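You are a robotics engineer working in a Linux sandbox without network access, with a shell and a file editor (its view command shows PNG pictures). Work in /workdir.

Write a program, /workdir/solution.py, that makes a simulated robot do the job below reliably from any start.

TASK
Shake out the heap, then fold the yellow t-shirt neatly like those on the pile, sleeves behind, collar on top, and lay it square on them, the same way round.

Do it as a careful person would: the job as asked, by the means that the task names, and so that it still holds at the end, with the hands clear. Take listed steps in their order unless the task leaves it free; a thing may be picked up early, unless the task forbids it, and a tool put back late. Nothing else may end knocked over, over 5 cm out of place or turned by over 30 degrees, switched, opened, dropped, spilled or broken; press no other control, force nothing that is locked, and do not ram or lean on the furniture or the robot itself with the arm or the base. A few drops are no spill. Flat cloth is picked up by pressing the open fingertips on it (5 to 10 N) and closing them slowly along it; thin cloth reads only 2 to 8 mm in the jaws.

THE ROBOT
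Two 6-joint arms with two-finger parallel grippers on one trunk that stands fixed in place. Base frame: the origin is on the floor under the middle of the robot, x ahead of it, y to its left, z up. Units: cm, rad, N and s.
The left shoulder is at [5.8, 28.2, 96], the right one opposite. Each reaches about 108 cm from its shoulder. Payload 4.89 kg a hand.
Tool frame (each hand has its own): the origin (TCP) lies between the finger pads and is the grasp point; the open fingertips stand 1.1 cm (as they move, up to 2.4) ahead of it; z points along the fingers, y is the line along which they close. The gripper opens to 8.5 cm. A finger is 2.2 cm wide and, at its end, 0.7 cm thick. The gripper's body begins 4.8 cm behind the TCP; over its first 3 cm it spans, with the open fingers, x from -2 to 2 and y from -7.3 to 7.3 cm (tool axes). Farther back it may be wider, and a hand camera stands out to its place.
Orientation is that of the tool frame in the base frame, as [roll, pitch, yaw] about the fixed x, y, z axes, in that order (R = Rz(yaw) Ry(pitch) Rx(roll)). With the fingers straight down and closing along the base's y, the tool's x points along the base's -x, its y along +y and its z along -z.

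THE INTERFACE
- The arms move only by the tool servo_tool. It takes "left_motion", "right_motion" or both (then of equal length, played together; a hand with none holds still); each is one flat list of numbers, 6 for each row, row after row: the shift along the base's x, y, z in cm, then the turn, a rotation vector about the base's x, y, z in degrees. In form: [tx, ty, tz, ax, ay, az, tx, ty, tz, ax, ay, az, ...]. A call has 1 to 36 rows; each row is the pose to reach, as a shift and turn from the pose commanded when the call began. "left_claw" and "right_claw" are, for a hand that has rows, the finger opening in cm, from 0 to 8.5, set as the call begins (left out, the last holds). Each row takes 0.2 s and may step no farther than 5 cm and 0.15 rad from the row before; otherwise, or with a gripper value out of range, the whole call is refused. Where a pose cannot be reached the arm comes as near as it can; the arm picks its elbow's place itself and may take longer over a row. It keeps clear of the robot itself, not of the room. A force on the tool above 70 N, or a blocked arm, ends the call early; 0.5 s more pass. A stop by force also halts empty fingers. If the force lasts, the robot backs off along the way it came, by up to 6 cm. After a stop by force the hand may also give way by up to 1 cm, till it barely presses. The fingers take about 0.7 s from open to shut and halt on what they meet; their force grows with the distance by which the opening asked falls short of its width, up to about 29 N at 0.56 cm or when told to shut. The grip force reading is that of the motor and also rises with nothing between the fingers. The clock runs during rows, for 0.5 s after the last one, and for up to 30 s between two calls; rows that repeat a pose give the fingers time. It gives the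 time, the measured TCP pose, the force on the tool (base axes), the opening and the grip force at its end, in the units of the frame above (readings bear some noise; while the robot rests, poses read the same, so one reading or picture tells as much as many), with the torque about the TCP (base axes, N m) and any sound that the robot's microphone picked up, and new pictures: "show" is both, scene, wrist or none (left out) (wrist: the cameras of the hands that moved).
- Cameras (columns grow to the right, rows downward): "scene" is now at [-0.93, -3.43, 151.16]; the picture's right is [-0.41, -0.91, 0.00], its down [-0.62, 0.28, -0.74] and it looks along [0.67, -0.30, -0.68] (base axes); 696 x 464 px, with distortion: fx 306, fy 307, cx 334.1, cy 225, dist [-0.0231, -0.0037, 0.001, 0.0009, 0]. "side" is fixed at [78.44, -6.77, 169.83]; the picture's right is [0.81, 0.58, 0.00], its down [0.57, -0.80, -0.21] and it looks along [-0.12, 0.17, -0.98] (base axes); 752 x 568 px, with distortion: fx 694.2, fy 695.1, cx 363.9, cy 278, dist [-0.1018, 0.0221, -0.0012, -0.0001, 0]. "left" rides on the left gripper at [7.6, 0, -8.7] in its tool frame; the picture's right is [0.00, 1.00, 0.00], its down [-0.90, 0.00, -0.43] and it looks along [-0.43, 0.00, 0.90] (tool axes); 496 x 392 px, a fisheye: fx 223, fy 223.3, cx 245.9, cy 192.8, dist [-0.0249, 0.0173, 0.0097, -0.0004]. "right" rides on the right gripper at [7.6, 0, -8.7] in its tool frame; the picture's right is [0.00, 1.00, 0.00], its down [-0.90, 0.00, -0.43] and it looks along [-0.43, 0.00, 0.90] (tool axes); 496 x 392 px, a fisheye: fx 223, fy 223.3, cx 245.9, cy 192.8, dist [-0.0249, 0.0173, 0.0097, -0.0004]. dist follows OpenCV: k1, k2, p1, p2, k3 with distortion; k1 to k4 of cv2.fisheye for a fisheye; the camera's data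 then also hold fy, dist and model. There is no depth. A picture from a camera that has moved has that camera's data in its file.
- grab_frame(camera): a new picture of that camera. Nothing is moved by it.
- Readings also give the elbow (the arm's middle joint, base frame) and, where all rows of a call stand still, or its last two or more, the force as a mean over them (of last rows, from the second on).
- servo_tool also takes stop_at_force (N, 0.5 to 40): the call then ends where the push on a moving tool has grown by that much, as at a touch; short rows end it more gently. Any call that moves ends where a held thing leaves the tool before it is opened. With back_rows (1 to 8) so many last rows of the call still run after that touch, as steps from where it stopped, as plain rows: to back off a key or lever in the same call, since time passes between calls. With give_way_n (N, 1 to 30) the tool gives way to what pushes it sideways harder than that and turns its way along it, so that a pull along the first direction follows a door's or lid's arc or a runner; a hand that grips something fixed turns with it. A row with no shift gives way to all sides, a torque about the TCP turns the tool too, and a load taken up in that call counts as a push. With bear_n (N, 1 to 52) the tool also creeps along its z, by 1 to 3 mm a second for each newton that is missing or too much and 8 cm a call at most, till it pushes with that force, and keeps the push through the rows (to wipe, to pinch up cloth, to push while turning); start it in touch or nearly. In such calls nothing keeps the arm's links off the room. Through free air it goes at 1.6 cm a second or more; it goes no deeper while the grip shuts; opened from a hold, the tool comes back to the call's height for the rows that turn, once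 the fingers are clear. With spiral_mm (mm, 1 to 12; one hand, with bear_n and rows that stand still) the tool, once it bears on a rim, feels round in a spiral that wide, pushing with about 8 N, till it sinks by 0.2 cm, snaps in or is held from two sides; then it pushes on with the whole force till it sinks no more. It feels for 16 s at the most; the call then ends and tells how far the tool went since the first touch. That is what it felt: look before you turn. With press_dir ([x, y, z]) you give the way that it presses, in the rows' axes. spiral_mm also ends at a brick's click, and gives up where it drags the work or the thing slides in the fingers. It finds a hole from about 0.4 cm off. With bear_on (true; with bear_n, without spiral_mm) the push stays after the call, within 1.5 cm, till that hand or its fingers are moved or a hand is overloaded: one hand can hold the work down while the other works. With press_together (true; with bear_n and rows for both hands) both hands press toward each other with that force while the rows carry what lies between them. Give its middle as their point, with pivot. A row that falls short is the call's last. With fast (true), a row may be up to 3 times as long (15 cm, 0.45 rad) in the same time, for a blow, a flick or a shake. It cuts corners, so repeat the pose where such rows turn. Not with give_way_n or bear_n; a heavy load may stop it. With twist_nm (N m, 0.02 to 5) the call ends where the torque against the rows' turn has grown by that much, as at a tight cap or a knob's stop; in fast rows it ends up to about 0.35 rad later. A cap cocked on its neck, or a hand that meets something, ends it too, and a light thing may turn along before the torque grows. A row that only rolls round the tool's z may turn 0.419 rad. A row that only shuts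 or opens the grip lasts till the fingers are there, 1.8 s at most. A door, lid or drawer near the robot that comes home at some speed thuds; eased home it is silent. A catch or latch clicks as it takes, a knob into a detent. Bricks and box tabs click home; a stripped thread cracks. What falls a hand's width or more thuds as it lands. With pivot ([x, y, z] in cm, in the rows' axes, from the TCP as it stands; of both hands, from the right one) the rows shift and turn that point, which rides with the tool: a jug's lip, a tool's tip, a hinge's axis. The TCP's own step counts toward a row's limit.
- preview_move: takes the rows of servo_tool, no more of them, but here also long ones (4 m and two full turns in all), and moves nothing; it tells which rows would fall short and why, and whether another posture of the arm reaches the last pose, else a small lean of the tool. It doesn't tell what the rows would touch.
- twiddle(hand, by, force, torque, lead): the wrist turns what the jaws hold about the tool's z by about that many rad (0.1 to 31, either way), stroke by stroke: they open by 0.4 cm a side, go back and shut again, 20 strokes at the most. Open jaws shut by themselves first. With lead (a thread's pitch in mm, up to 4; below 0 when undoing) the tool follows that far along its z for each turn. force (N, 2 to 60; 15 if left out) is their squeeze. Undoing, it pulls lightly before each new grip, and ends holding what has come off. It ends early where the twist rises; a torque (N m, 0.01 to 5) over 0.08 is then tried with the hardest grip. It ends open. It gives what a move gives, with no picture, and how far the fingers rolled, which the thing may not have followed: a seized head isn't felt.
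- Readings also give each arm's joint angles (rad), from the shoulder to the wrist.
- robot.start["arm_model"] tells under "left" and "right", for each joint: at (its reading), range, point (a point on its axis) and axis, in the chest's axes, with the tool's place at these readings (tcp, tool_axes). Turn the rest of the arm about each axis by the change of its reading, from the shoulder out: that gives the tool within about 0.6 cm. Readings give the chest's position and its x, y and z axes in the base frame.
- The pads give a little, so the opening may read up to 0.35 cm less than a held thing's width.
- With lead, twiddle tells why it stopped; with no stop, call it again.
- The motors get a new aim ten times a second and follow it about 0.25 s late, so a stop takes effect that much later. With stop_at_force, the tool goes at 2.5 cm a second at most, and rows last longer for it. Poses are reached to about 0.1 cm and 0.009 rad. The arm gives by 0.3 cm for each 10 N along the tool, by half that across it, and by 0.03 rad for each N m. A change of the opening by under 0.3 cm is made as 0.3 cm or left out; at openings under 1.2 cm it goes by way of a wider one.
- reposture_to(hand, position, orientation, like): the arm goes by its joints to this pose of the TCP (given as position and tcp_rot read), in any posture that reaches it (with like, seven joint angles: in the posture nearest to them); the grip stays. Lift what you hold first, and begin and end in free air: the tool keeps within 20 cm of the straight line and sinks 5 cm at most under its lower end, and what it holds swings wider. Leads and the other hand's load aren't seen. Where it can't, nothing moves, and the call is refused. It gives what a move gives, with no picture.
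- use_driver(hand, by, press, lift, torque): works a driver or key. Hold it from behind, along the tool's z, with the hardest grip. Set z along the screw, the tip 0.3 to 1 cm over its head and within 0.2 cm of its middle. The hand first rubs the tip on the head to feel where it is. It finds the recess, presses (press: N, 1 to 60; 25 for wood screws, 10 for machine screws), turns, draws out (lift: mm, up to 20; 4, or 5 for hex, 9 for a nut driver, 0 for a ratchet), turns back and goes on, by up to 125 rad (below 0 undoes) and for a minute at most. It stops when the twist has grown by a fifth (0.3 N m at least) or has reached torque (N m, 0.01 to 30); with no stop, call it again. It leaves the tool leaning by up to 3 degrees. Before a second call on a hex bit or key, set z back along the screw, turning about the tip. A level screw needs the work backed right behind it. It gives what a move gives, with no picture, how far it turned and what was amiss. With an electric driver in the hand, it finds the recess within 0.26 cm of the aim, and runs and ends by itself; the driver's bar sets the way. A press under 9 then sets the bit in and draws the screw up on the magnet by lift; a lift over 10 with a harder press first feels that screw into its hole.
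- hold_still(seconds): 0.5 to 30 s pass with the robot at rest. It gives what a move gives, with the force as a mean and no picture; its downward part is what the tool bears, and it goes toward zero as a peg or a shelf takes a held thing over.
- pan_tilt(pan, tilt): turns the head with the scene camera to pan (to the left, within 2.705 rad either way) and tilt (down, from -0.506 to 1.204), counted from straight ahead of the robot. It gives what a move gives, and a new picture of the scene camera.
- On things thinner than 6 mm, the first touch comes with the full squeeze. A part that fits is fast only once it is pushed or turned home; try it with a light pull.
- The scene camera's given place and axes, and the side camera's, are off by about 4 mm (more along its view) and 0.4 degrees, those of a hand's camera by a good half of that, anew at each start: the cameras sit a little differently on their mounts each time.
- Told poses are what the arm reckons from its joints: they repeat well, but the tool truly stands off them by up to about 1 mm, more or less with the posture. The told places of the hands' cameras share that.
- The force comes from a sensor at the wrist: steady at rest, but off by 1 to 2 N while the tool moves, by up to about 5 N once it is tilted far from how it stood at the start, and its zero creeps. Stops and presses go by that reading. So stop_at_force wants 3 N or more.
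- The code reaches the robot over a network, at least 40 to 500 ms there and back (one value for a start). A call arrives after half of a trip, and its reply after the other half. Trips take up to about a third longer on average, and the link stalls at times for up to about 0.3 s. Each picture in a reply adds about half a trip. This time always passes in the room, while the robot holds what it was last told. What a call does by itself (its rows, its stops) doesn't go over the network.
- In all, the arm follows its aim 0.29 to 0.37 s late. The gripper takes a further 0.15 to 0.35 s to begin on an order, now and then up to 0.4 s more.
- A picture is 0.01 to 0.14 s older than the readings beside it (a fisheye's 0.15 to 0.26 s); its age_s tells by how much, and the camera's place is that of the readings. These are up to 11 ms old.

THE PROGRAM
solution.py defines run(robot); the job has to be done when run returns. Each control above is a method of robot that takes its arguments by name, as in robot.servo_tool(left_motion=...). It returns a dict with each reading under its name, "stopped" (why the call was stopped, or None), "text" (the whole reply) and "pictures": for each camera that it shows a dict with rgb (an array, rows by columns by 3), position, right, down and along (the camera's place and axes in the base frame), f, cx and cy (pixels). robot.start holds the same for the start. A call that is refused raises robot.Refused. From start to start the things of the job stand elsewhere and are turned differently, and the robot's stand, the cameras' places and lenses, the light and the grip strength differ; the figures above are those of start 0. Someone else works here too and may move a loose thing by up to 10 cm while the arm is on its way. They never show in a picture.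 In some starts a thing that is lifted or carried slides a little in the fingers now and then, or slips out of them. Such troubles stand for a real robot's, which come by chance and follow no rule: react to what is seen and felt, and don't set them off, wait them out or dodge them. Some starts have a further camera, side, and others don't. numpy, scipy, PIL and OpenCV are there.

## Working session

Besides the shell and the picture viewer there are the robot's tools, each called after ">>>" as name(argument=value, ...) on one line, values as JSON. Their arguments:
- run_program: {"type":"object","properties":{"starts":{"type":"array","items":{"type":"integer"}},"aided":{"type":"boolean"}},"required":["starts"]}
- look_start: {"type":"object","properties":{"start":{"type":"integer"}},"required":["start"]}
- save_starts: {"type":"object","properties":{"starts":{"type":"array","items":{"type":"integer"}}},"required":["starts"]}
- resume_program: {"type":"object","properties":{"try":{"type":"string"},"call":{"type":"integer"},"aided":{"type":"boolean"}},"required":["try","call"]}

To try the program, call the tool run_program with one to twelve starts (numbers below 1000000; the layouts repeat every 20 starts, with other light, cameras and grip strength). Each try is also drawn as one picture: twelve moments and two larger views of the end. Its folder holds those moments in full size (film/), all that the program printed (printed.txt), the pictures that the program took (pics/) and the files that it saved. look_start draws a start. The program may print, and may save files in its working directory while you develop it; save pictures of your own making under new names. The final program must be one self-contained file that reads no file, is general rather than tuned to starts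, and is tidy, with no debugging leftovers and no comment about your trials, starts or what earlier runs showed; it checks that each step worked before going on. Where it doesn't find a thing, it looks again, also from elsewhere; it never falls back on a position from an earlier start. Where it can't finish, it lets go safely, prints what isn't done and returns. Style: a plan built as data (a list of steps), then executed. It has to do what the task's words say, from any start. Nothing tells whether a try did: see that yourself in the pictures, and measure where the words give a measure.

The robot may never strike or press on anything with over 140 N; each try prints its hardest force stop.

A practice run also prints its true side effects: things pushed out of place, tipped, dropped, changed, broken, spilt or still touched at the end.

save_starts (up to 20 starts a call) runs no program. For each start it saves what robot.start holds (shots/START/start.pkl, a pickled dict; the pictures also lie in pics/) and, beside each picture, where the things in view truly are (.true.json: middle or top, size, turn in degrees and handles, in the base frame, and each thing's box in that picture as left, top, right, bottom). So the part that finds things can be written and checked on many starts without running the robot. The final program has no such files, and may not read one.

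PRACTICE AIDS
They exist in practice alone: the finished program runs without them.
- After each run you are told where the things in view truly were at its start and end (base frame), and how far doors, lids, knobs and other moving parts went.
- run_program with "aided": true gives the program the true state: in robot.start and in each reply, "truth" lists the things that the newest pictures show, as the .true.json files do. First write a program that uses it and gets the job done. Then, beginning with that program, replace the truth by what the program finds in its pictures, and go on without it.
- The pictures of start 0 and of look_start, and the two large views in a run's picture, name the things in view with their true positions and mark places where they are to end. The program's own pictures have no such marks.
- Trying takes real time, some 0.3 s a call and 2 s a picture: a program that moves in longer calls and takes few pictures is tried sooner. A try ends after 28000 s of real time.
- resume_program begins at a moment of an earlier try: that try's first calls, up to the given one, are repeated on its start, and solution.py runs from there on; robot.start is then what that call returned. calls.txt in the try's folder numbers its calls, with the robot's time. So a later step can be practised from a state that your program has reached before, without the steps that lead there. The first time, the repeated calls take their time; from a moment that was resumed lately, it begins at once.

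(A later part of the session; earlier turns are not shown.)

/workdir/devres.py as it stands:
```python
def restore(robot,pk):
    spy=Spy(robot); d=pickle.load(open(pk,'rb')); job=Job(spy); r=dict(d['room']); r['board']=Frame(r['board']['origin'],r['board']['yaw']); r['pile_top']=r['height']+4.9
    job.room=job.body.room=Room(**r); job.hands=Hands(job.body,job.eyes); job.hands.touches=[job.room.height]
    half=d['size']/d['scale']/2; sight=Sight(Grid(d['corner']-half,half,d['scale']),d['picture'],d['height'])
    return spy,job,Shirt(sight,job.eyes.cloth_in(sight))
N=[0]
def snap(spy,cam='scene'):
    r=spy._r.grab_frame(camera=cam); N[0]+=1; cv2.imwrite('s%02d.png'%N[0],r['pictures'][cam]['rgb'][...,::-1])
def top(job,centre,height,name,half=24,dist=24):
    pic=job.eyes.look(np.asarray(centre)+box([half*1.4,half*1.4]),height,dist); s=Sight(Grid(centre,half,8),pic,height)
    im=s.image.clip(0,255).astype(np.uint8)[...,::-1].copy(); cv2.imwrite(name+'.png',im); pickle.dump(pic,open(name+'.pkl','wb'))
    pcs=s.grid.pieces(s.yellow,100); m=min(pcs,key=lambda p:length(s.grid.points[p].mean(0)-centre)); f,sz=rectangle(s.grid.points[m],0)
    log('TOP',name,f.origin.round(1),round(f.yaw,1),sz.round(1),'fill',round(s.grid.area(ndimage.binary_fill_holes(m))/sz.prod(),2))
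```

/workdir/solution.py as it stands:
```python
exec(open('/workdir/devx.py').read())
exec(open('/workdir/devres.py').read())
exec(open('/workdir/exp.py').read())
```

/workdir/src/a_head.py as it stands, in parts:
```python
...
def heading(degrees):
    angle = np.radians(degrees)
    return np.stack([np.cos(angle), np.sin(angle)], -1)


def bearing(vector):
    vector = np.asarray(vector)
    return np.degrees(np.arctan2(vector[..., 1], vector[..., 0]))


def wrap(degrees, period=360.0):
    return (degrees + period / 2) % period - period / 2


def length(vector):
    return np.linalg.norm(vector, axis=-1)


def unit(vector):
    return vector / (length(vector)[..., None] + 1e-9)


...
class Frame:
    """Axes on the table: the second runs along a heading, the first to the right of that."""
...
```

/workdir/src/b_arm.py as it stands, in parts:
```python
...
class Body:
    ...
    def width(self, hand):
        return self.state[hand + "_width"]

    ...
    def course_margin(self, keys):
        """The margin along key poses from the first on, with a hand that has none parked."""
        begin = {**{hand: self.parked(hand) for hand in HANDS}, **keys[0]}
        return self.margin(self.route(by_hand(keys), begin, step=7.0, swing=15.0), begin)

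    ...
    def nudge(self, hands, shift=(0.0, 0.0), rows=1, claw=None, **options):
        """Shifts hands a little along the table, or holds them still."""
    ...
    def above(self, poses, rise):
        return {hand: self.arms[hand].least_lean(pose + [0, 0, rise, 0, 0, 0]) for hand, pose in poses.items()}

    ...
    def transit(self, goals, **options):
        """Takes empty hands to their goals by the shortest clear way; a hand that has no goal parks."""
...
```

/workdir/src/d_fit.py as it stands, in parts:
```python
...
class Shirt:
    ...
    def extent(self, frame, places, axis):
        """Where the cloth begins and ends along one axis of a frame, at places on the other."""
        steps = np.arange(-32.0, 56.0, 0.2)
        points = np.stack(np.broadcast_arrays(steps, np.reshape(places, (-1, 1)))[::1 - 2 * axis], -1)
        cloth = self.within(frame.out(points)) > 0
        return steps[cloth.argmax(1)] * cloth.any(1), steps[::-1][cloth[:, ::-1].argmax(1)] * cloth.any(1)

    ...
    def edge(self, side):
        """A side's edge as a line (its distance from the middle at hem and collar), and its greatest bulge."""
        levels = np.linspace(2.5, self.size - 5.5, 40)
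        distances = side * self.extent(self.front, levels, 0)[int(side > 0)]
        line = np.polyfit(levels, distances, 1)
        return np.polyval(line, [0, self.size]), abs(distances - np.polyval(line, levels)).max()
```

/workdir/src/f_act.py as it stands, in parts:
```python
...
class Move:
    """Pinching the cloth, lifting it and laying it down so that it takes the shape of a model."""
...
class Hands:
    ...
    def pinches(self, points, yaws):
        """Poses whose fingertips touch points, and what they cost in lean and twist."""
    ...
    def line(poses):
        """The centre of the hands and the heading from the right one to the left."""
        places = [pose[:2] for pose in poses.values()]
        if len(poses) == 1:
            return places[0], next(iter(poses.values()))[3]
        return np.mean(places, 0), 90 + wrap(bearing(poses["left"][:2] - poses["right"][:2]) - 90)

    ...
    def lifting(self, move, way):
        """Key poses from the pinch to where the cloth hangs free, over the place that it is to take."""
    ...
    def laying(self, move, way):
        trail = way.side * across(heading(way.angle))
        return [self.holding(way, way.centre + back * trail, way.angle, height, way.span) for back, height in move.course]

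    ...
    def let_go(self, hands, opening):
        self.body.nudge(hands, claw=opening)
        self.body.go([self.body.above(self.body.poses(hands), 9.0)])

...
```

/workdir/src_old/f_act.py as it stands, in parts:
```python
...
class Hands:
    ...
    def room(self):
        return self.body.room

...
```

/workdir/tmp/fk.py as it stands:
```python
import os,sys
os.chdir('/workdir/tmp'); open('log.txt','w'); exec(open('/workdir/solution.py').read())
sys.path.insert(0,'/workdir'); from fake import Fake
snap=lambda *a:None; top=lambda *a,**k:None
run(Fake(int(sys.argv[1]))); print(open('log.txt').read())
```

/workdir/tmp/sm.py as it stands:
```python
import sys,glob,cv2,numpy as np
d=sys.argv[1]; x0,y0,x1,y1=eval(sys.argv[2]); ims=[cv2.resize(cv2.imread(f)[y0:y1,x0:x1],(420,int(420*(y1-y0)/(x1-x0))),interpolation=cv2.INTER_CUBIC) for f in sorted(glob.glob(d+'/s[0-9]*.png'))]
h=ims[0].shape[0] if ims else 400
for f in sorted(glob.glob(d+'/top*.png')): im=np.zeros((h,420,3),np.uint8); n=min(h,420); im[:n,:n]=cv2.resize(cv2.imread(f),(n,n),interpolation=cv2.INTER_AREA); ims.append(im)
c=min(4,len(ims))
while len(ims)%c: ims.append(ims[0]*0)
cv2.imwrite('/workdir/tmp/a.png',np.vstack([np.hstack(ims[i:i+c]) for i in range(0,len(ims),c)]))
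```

View /workdir/tmp/a.png

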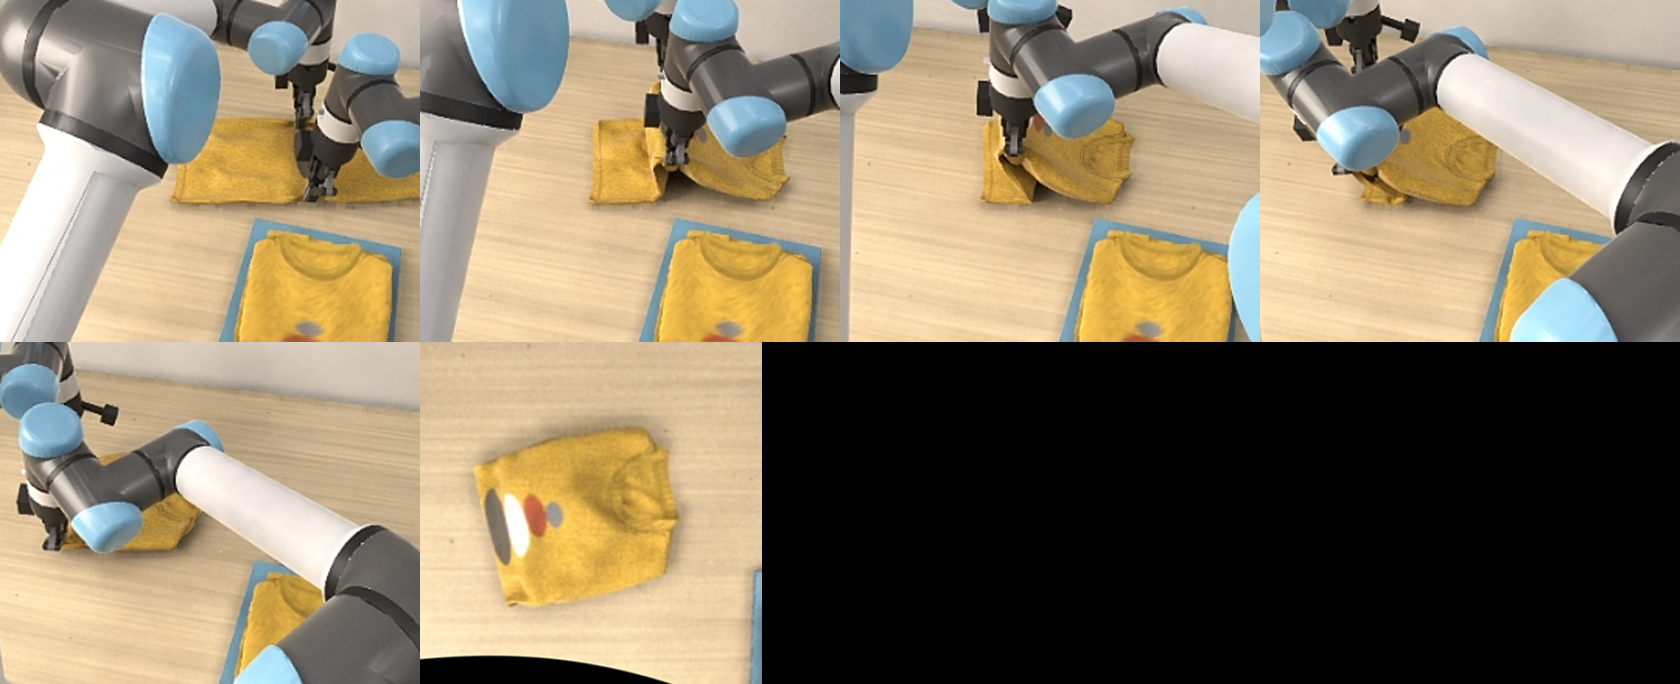

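```bash
cd /workdir; cat >> devres.py <<'E'
def get_strip(shirt):
    left, right = (shirt.edge(side)[0] for side in (-1, 1))
    hem, collar = shirt.front.out(np.column_stack([(right - left) / 2, [0, shirt.size]]))
    return Frame(hem + (shirt.size / 2 - 0.9) * unit(collar - hem), bearing(collar - hem))
def edge_poses(job,shirt,strip,level,insets,turns):
    low, high = (np.median(ends) for ends in shirt.extent(strip, level+np.array([-1, 0, 1]), 0))
    P=strip.out([(low+insets[0],level),(high-insets[1],level)]); o=np.argsort(-P[:,0])
    return job.hands.pinches({'left':P[o[0]],'right':P[o[1]]},{'left':wrap(strip.yaw+turns[0]+90,180),'right':wrap(strip.yaw+turns[1]+90,180)})[0]
E
cat > exp.py <<'E'
def run(robot):
  try:
    spy,job,shirt=restore(robot,'/workdir/runs/009_start284/06_look.pkl'); H=job.hands; b=job.body; strip=get_strip(shirt)
    spy.pan_tilt(pan=0.1,tilt=0.8)
    for level,insets,op,press in ((0,(1.3,1.3),7.0,7),(-13,(1.3,1.3),5.0,18),(12,(1.3,1.3),5.0,12)):
        poses=edge_poses(job,shirt,strip,level,insets,(0,0)); globals()['PRESS']=press
        b.transit(b.above(poses,9),claw=op)
        b.go([poses],step=3.2); pr=dict(bear_n=float(press),press_dir=[0,0,-1]); b.nudge(poses,rows=2,**pr); b.nudge(poses,0.3*heading(strip.yaw),rows=6,claw=0.0,**pr)
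        b.go([b.above(poses,5)],step=2); snap(spy); b.go([b.above(poses,1)],step=2); H.let_go(HANDS,op)
  except Exception as e: log(traceback.format_exc()); print('ERR',e)
E
python3 tmp/fk.py 4 | cut -c1-200 | tail -5
```

```text
#22 servo 3 {} c0.0 w0 t31.8  |l [82.1, -5.0, 81.5] (13, 0, 0) F[0.0, 0.0, 0.0] w0.4 |r [65.9, -8.8, 81.5] (13, 9, 2) F[0.0, 0.0, 0.0] w0.4
#23 servo 2 {} c0.0 w0 t33.0  |l [82.1, -5.0, 77.5] (13, 0, 0) F[0.0, 0.0, 0.0] w0.4 |r [65.9, -8.8, 77.5] (13, 9, 2) F[0.0, 0.0, 0.0] w0.4
#24 servo 1 {'left_claw': 5.0} c0.0 w0 t34.0  |l [82.1, -5.0, 77.5] (13, 0, 0) F[0.0, 0.0, 0.0] w5.0 |r [65.9, -8.8, 77.5] (13, 9, 2) F[0.0, 0.0, 0.0] w5.0
#25 servo 2 {} c0.0 w0 t35.2  |l [82.1, -5.0, 86.5] (13, 0, 0) F[0.0, 0.0, 0.0] w5.0 |r [65.9, -8.8, 86.5] (13, 9, 2) F[0.0, 0.0, 0.0] w5.0
```

>>> resume_program(try="009_start284", call=59, aided=true)

```text
start 284: the program ran to its end; ended at 231 s after 28 calls; force stops 0; side effects: none; picture: runs/011_start284/film.png
truly, at the start (base frame, cm): yellow t-shirt middle [75.6, -11.3, 77.5], its own corners (two of the hem, then the upper outer ends) [[73.0, -3.7, 74.2], [77.7, -10.1, 74.2], [67.2, -16.8, 74.1], [79.9, -2.9, 74.3]], the middle of its top edge [74.6, -21.9, 74.2], 18% lying open; folded yellow t-shirt middle [41.1, -0.7, 77.9], turned -91.0 degrees
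truly, at the end (base frame, cm): yellow t-shirt middle [72.6, 3.4, 75.2], its own corners (two of the hem, then the upper outer ends) [[70.8, 23.8, 74.5], [63.6, 22.0, 74.2], [76.4, -2.8, 74.5], [75.6, -7.5, 74.3]], the middle of its top edge [76.0, -14.7, 74.2], 43% lying open; folded yellow t-shirt middle [41.1, -0.7, 77.9], turned -91.0 degrees; folded yellow t-shirt middle [42.0, -0.4, 75.8], turned -94.0 degrees; shirt board middle [41.7, -0.4, 74.4], turned -92.0 degrees
```

```bash
cd /workdir; d=$(ls -d runs/* | tail -1); grep -v "own \[" $d/log.txt | cut -c1-200; python3 tmp/sm.py $d 240,130,450,300
```

```text
#1 pan_t 0 {'pan': 0.1, 'tilt': 0.8} c0.1 w3 t181.1 
#2 servo 13 {'left_claw': 7.0} c0.1 w7 t184.6  |l [79.6, 6.8, 85.5] (13, 0, 0) F[0.2, -0.1, 0.3] w6.99 |r [63.2, 2.9, 85.5] (13, 14, 3) F[0.2, 0.1, -0.4] w6.99
#3 servo 3 {} c0.0 w12 t185.9  |l [79.6, 6.7, 76.5] (13, 0, 0) F[0.3, -0.3, 0.6] w6.99 |r [63.2, 2.9, 76.5] (13, 14, 3) F[-0.1, 0.3, -0.2] w6.99
#4 servo 2 {'bear_n': 7.0} c0.0 w18 t187.0  |l [79.6, 6.7, 75.9] (13, 0, 0) F[0.6, -0.3, 0.6] w6.99 |r [63.2, 2.9, 76.0] (13, 14, 3) F[-0.1, 0.2, 2.9] w7.03
#5 servo 6 {'bear_n': 7.0, 'left_claw': 0.0} c0.0 w54 t191.3  |l [79.7, 6.5, 76.6] (13, 0, 0) F[0.5, 2.3, 6.9] w0.34 |r [63.3, 2.7, 76.8] (13, 14, 3) F[-0.6, 2.1, 6.5] w0.42
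#6 servo 3 {} c0.0 w68 t192.7  |l [79.6, 6.7, 81.0] (13, 0, 0) F[-0.1, 0.1, -0.6] w0.34 |r [63.1, 2.8, 81.0] (13, 14, 3) F[-0.2, 0.3, -1.2] w0.42
#7 servo 2 {} c0.0 w80 t193.9  |l [79.6, 6.7, 77.6] (13, 0, 0) F[0.5, -0.2, 0.2] w0.34 |r [63.2, 2.9, 77.6] (13, 14, 3) F[0.0, 0.5, 0.1] w0.42
#8 servo 1 {'left_claw': 7.0} c0.0 w94 t195.8  |l [79.6, 6.7, 77.6] (13, 0, 0) F[0.6, 0.0, 0.4] w7.03 |r [63.2, 2.9, 77.6] (13, 14, 3) F[0.0, 0.0, 0.0] w7.03
#9 servo 2 {} c0.0 w98 t196.9  |l [79.6, 6.8, 86.5] (13, 0, 0) F[0.2, 0.3, -0.5] w7.03 |r [63.2, 2.9, 86.6] (13, 14, 3) F[0.2, 0.7, -0.9] w7.03
#10 servo 5 {'left_claw': 5.0} c0.1 w101 t198.7  |l [77.0, 19.4, 85.5] (13, 0, 0) F[-0.1, 0.0, 0.2] w5.05 |r [59.4, 15.4, 85.5] (13, 14, 3) F[-0.5, 0.4, -0.3] w5.05
#11 servo 3 {} c0.0 w107 t200.1  |l [76.9, 19.5, 76.6] (13, 0, 0) F[0.8, -0.1, 1.6] w5.05 |r [59.4, 15.3, 76.4] (13, 14, 3) F[-0.6, 0.4, -0.8] w5.05
#12 servo 2 {'bear_n': 18.0} c0.0 w126 t201.8  |l [77.1, 19.4, 76.5] (13, 0, 0) F[-0.6, 0.8, 16.2] w4.22 |r [59.4, 15.4, 76.3] (13, 14, 3) F[-2.1, -2.4, 17.2] w5.09
#13 servo 6 {'bear_n': 18.0, 'left_claw': 0.0} c0.0 w209 t209.2  |l [77.1, 19.3, 76.7] (13, 0, 0) F[-1.3, 2.7, 17.6] w0.65 |r [59.5, 15.2, 76.6] (13, 15, 3) F[-3.4, -1.3, 17.4] w0.34
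#14 servo 3 {} c0.0 w227 t210.5  |l [76.8, 19.4, 80.5] (13, 0, 0) F[0.3, -0.3, -0.6] w0.65 |r [59.4, 15.2, 80.4] (13, 14, 2) F[0.5, 0.9, -1.4] w0.3
#15 servo 2 {} c0.0 w244 t211.8  |l [77.0, 19.5, 77.6] (12, 0, 0) F[0.5, 0.2, 1.1] w0.65 |r [59.4, 15.3, 77.6] (13, 14, 3) F[0.1, -0.1, -0.4] w0.3
#16 servo 1 {'left_claw': 5.0} c0.0 w262 t214.1  |l [77.0, 19.5, 77.6] (12, 0, 0) F[0.2, 0.0, 0.2] w5.05 |r [59.4, 15.3, 77.6] (13, 14, 3) F[-0.2, -0.3, -0.1] w5.05
#17 servo 2 {} c0.0 w267 t215.2  |l [77.0, 19.5, 86.5] (12, 0, 0) F[0.3, -0.1, -0.4] w5.05 |r [59.5, 15.3, 86.5] (13, 14, 3) F[0.3, -0.4, -1.2] w5.05
#18 servo 8 {'left_claw': 5.0} c0.1 w269 t217.8  |l [82.2, -5.0, 85.5] (13, 0, 0) F[0.0, 0.0, -0.2] w5.05 |r [65.9, -8.8, 85.6] (13, 9, 2) F[0.1, -0.5, -0.2] w5.05
#19 servo 3 {} c0.0 w273 t219.1  |l [82.2, -5.0, 76.6] (13, 0, 0) F[0.0, 0.2, 2.2] w5.05 |r [65.9, -8.8, 76.5] (13, 9, 2) F[1.0, -0.2, 2.2] w5.05
#20 servo 2 {'bear_n': 12.0} c0.0 w287 t221.2  |l [82.2, -5.0, 76.4] (12, 0, 0) F[1.0, -0.5, 6.9] w5.17 |r [65.9, -8.8, 76.4] (13, 10, 2) F[0.1, -0.3, 9.2] w5.09
#21 servo 6 {'bear_n': 12.0, 'left_claw': 0.0} c0.0 w352 t225.1  |l [82.3, -5.2, 76.8] (12, 0, 0) F[-2.1, 3.1, 12.8] w0.34 |r [66.0, -9.0, 76.8] (13, 10, 2) F[0.1, 4.0, 11.4] w0.61
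#22 servo 3 {} c0.0 w375 t226.4  |l [82.1, -5.1, 80.8] (13, 0, 0) F[0.1, -0.3, -0.2] w0.34 |r [65.8, -8.9, 80.8] (13, 9, 2) F[0.0, -0.1, -1.0] w0.57
#23 servo 2 {} c0.0 w395 t227.7  |l [82.1, -5.0, 77.5] (12, 0, 0) F[0.0, -0.3, 0.8] w0.34 |r [65.9, -8.8, 77.5] (13, 9, 2) F[0.1, 0.4, 0.2] w0.57
#24 servo 1 {'left_claw': 5.0} c0.0 w413 t229.4  |l [82.1, -4.9, 77.5] (12, 0, 0) F[0.6, -0.1, 0.1] w5.02 |r [65.9, -8.8, 77.5] (13, 9, 2) F[0.0, 0.4, 0.0] w5.05
#25 servo 2 {} c0.0 w419 t230.7  |l [82.1, -5.0, 86.5] (12, 0, 0) F[0.1, 0.6, 0.1] w5.02 |r [65.9, -8.8, 86.5] (13, 9, 2) F[0.3, 0.2, -1.1] w5.05
```

View /workdir/tmp/a.png

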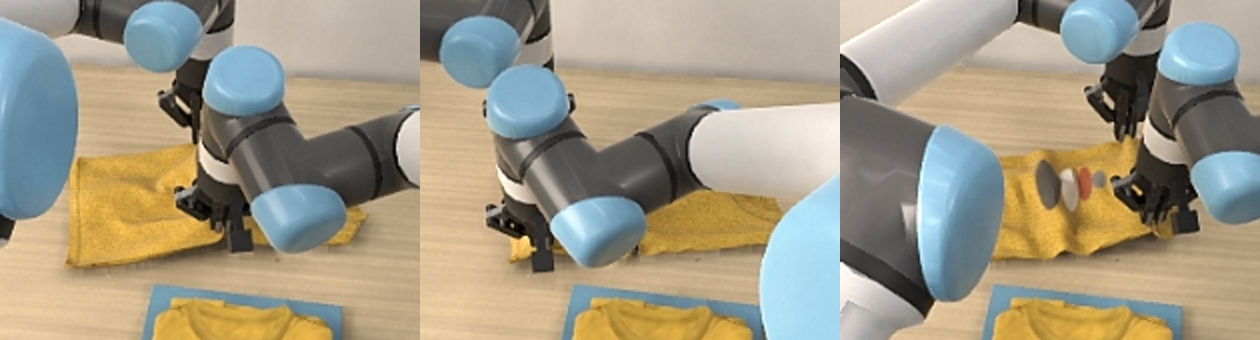

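```bash
cd /workdir; cat > exp.py <<'E'
def run(robot):
  try:
    spy,job,shirt=restore(robot,'/workdir/runs/009_start284/06_look.pkl'); H=job.hands; b=job.body; strip=get_strip(shirt); room=job.room
    spy.pan_tilt(pan=0.0,tilt=0.85)
    poses=edge_poses(job,shirt,strip,0,(2.0,2.0),(0,0)); pr=dict(bear_n=16.0,press_dir=[0,0,-1])
    b.transit(b.above(poses,9),claw=6.0)
    for op in (6.0,6.0):
        b.go([poses],step=3.2,claw=op); b.nudge(poses,rows=2,**pr); b.nudge(poses,0.3*heading(strip.yaw),rows=6,claw=0.0,**pr)
        if min(b.width(h) for h in HANDS)>0.55: break
        if op==6.0 and spy.n<7: b.go([b.above(poses,1.0)],step=2); b.nudge(poses,claw=6.0)
    c,a=H.line(poses); span=length(poses['left'][:2]-poses['right'][:2]); rise=4.9
    course = [(back, height + rise) for back, height in ((27, 26), (24, 21.6), (14, 13), (5, 5), (0, 1.9))]
    move=Move(None,None,None,None,course,26+rise,pace=2.3)
    way=Way(poses,room.board.out([0,-11.4]),room.board.yaw+90,-1.0,span,None)
    ks=H.lifting(move,way); log('margin',b.course_margin([poses,*ks,*H.laying(move,way)]))
    b.go(ks[:1],step=3); snap(spy); b.go(ks[1:],step=3); snap(spy)
    H.lay(move,way); top(job,room.board.origin,room.pile_top+0.5,'top1'); snap(spy)
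  except Exception as e: log(traceback.format_exc()); print('ERR',e)
E
python3 tmp/fk.py 4 | cut -c1-200 | tail -12
```

```text
#7 servo 1 {'left_claw': 6.0} c0.0 w0 t9.4  |l [78.9, 6.6, 77.5] (13, 0, 0) F[0.0, 0.0, 0.0] w6.0 |r [63.9, 3.0, 77.5] (13, 14, 3) F[0.0, 0.0, 0.0] w6.0
#8 servo 1 {'left_claw': 6.0} c0.0 w0 t10.4  |l [78.9, 6.6, 76.5] (13, 0, 0) F[0.0, 0.0, 0.0] w6.0 |r [63.9, 3.0, 76.5] (13, 14, 3) F[0.0, 0.0, 0.0] w6.0
#9 servo 2 {'bear_n': 16.0} c0.0 w0 t11.6  |l [78.9, 6.6, 76.5] (13, 0, 0) F[0.0, 0.0, 0.0] w6.0 |r [63.9, 3.0, 76.5] (13, 14, 3) F[0.0, 0.0, 0.0] w6.0
#10 servo 6 {'bear_n': 16.0, 'left_claw': 0.0} c0.0 w0 t13.6  |l [79.0, 6.3, 76.5] (13, 0, 0) F[0.0, 0.0, 0.0] w0.4 |r [64.0, 2.8, 76.5] (13, 14, 3) F[0.0, 0.0, 0.0] w0.4
margin -0.04840309979041026
#11 servo 3 {} c0.3 w0 t15.0  |l [78.9, 6.6, 83.4] (13, 0, 0) F[0.0, 0.0, 0.0] w0.4 |r [63.9, 3.0, 83.4] (13, 9, 7) F[0.0, 0.0, 0.0] w0.4
#12 servo 21 {} c0.0 w0 t20.0  |l [57.3, 6.8, 107.3] (87, 0, 0) F[0.0, 0.0, 0.0] w0.4 |r [56.7, -8.6, 107.3] (87, 0, 11) F[0.0, 0.0, 0.0] w0.4
#13 servo 3 {} c0.1 w1 t21.4  |l [57.3, 6.8, 107.3] (87, 0, 0) F[0.0, 0.0, 0.0] w0.4 |r [56.7, -8.6, 107.3] (87, 0, 11) F[0.0, 0.0, 0.0] w0.4
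#14 servo 18 {} c0.0 w1 t25.8  |l [30.3, 7.8, 83.2] (87, 0, 0) F[0.0, 0.0, 0.0] w0.4 |r [29.7, -7.6, 83.2] (87, 6, 9) F[0.0, 0.0, 0.0] w0.4
#15 servo 1 {'left_claw': 4.0} c0.0 w1 t26.8  |l [30.3, 7.8, 83.2] (87, 0, 0) F[0.0, 0.0, 0.0] w4.0 |r [29.7, -7.6, 83.2] (87, 6, 9) F[0.0, 0.0, 0.0] w4.0
#16 servo 2 {} c0.0 w1 t28.0  |l [30.3, 7.8, 92.2] (87, 0, 0) F[0.0, 0.0, 0.0] w4.0 |r [29.7, -7.6, 92.2] (87, 6, 9) F[0.0, 0.0, 0.0] w4.0
```

>>> resume_program(try="009_start284", call=59, aided=true)

```text
start 284: the program ran to its end; ended at 216 s after 15 calls; force stops 0; side effects: none; picture: runs/012_start284/film.png
truly, at the start (base frame, cm): yellow t-shirt middle [75.6, -11.3, 77.5], its own corners (two of the hem, then the upper outer ends) [[73.0, -3.7, 74.2], [77.7, -10.1, 74.2], [67.2, -16.8, 74.1], [79.9, -2.9, 74.3]], the middle of its top edge [74.6, -21.9, 74.2], 18% lying open; folded yellow t-shirt middle [41.1, -0.7, 77.9], turned -91.0 degrees
truly, at the end (base frame, cm): yellow t-shirt middle [39.4, 0.7, 80.4], its own corners (two of the hem, then the upper outer ends) [[50.2, 7.4, 79.1], [47.2, -5.8, 80.7], [43.2, -1.0, 79.8], [46.7, -1.5, 79.6]], the middle of its top edge [52.4, 0.0, 79.3], 29% lying open; folded yellow t-shirt middle [41.1, -0.7, 77.9], turned -91.0 degrees; folded yellow t-shirt middle [42.0, -0.4, 75.8], turned -94.0 degrees; shirt board middle [41.7, -0.4, 74.4], turned -92.0 degrees
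```

```bash
cd /workdir; d=$(ls -d runs/* | tail -1); grep -v "own \[" $d/log.txt | cut -c1-200; python3 tmp/sm.py $d 200,60,480,340
```

```text
#1 pan_t 0 {'pan': 0.0, 'tilt': 0.8} c0.1 w3 t181.1 
#2 servo 13 {'left_claw': 6.0} c0.1 w7 t184.5  |l [79.0, 6.6, 85.5] (13, 0, 0) F[0.5, -0.1, 0.3] w6.0 |r [63.9, 3.0, 85.6] (13, 14, 3) F[0.3, -0.1, -0.8] w6.0
#3 servo 3 {'left_claw': 6.0} c0.0 w13 t185.8  |l [78.9, 6.6, 76.5] (13, 0, 0) F[0.5, -0.3, 0.3] w6.0 |r [63.9, 3.0, 76.5] (13, 14, 3) F[0.2, 0.0, 0.2] w6.0
#4 servo 2 {'bear_n': 16.0} c0.0 w24 t187.6  |l [78.9, 6.5, 76.0] (13, 0, 0) F[-1.3, 0.2, 12.7] w6.16 |r [63.9, 3.1, 76.2] (13, 15, 3) F[-2.2, -0.3, 18.4] w6.16
#5 servo 6 {'bear_n': 16.0, 'left_claw': 0.0} c0.0 w107 t194.3  |l [79.0, 6.4, 76.6] (13, 0, 0) F[-1.2, 4.1, 15.9] w0.65 |r [64.0, 3.0, 76.8] (13, 15, 3) F[-1.5, 4.3, 15.3] w0.65
margin -0.04838508775689649
#6 servo 3 {} c0.3 w130 t196.5  |l [78.8, 6.5, 82.4] (13, 0, 0) F[0.4, -0.4, -0.3] w0.34 |r [63.8, 2.8, 82.5] (13, 8, 6) F[-0.3, 0.5, -1.2] w0.49
#7 servo 22 {} c0.0 w165 t201.8  |l [57.2, 6.8, 107.3] (87, 0, 0) F[0.6, -0.3, -0.2] w0.34 |r [56.7, -8.7, 107.3] (87, 0, 12) F[-0.6, 0.3, 0.3] w0.42
#8 servo 3 {} c0.1 w175 t203.3  |l [57.3, 6.8, 107.4] (87, 0, 0) F[0.3, -0.3, -0.4] w0.34 |r [56.7, -8.7, 107.3] (87, 0, 12) F[-0.2, 0.2, -0.2] w0.42
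#9 servo 18 {} c0.0 w205 t207.7  |l [30.3, 7.8, 83.2] (87, 0, 0) F[0.9, -0.2, 0.4] w0.34 |r [29.6, -7.5, 83.2] (88, 6, 10) F[0.1, -0.3, 0.0] w0.42
#10 servo 1 {'left_claw': 4.0} c0.0 w216 t209.2  |l [30.3, 7.8, 83.2] (87, 0, 0) F[0.5, -0.2, 0.2] w3.95 |r [29.6, -7.5, 83.2] (88, 6, 10) F[-0.2, -0.2, 0.0] w3.99
#11 servo 2 {} c0.0 w226 t210.3  |l [30.3, 7.8, 92.1] (87, 0, 0) F[0.1, 0.1, -0.5] w3.95 |r [29.6, -7.5, 92.2] (88, 7, 9) F[0.0, 0.2, -1.1] w3.99
#12 servo 25 {'left_claw': 8.5, 'show': 'wrist'} c0.0 w237 t216.1  |l [35.2, -5.5, 103.0] (-95, 0, 0) F[0.5, 0.4, -0.4] w8.47 |r [57.9, -46.6, 107.9] (-5, 0, 0) F[-0.8, 0.1, -0.1] w8.51
TOP top1 [40.6  0.3] -4.9 [24.8 26.2] fill 0.76
```

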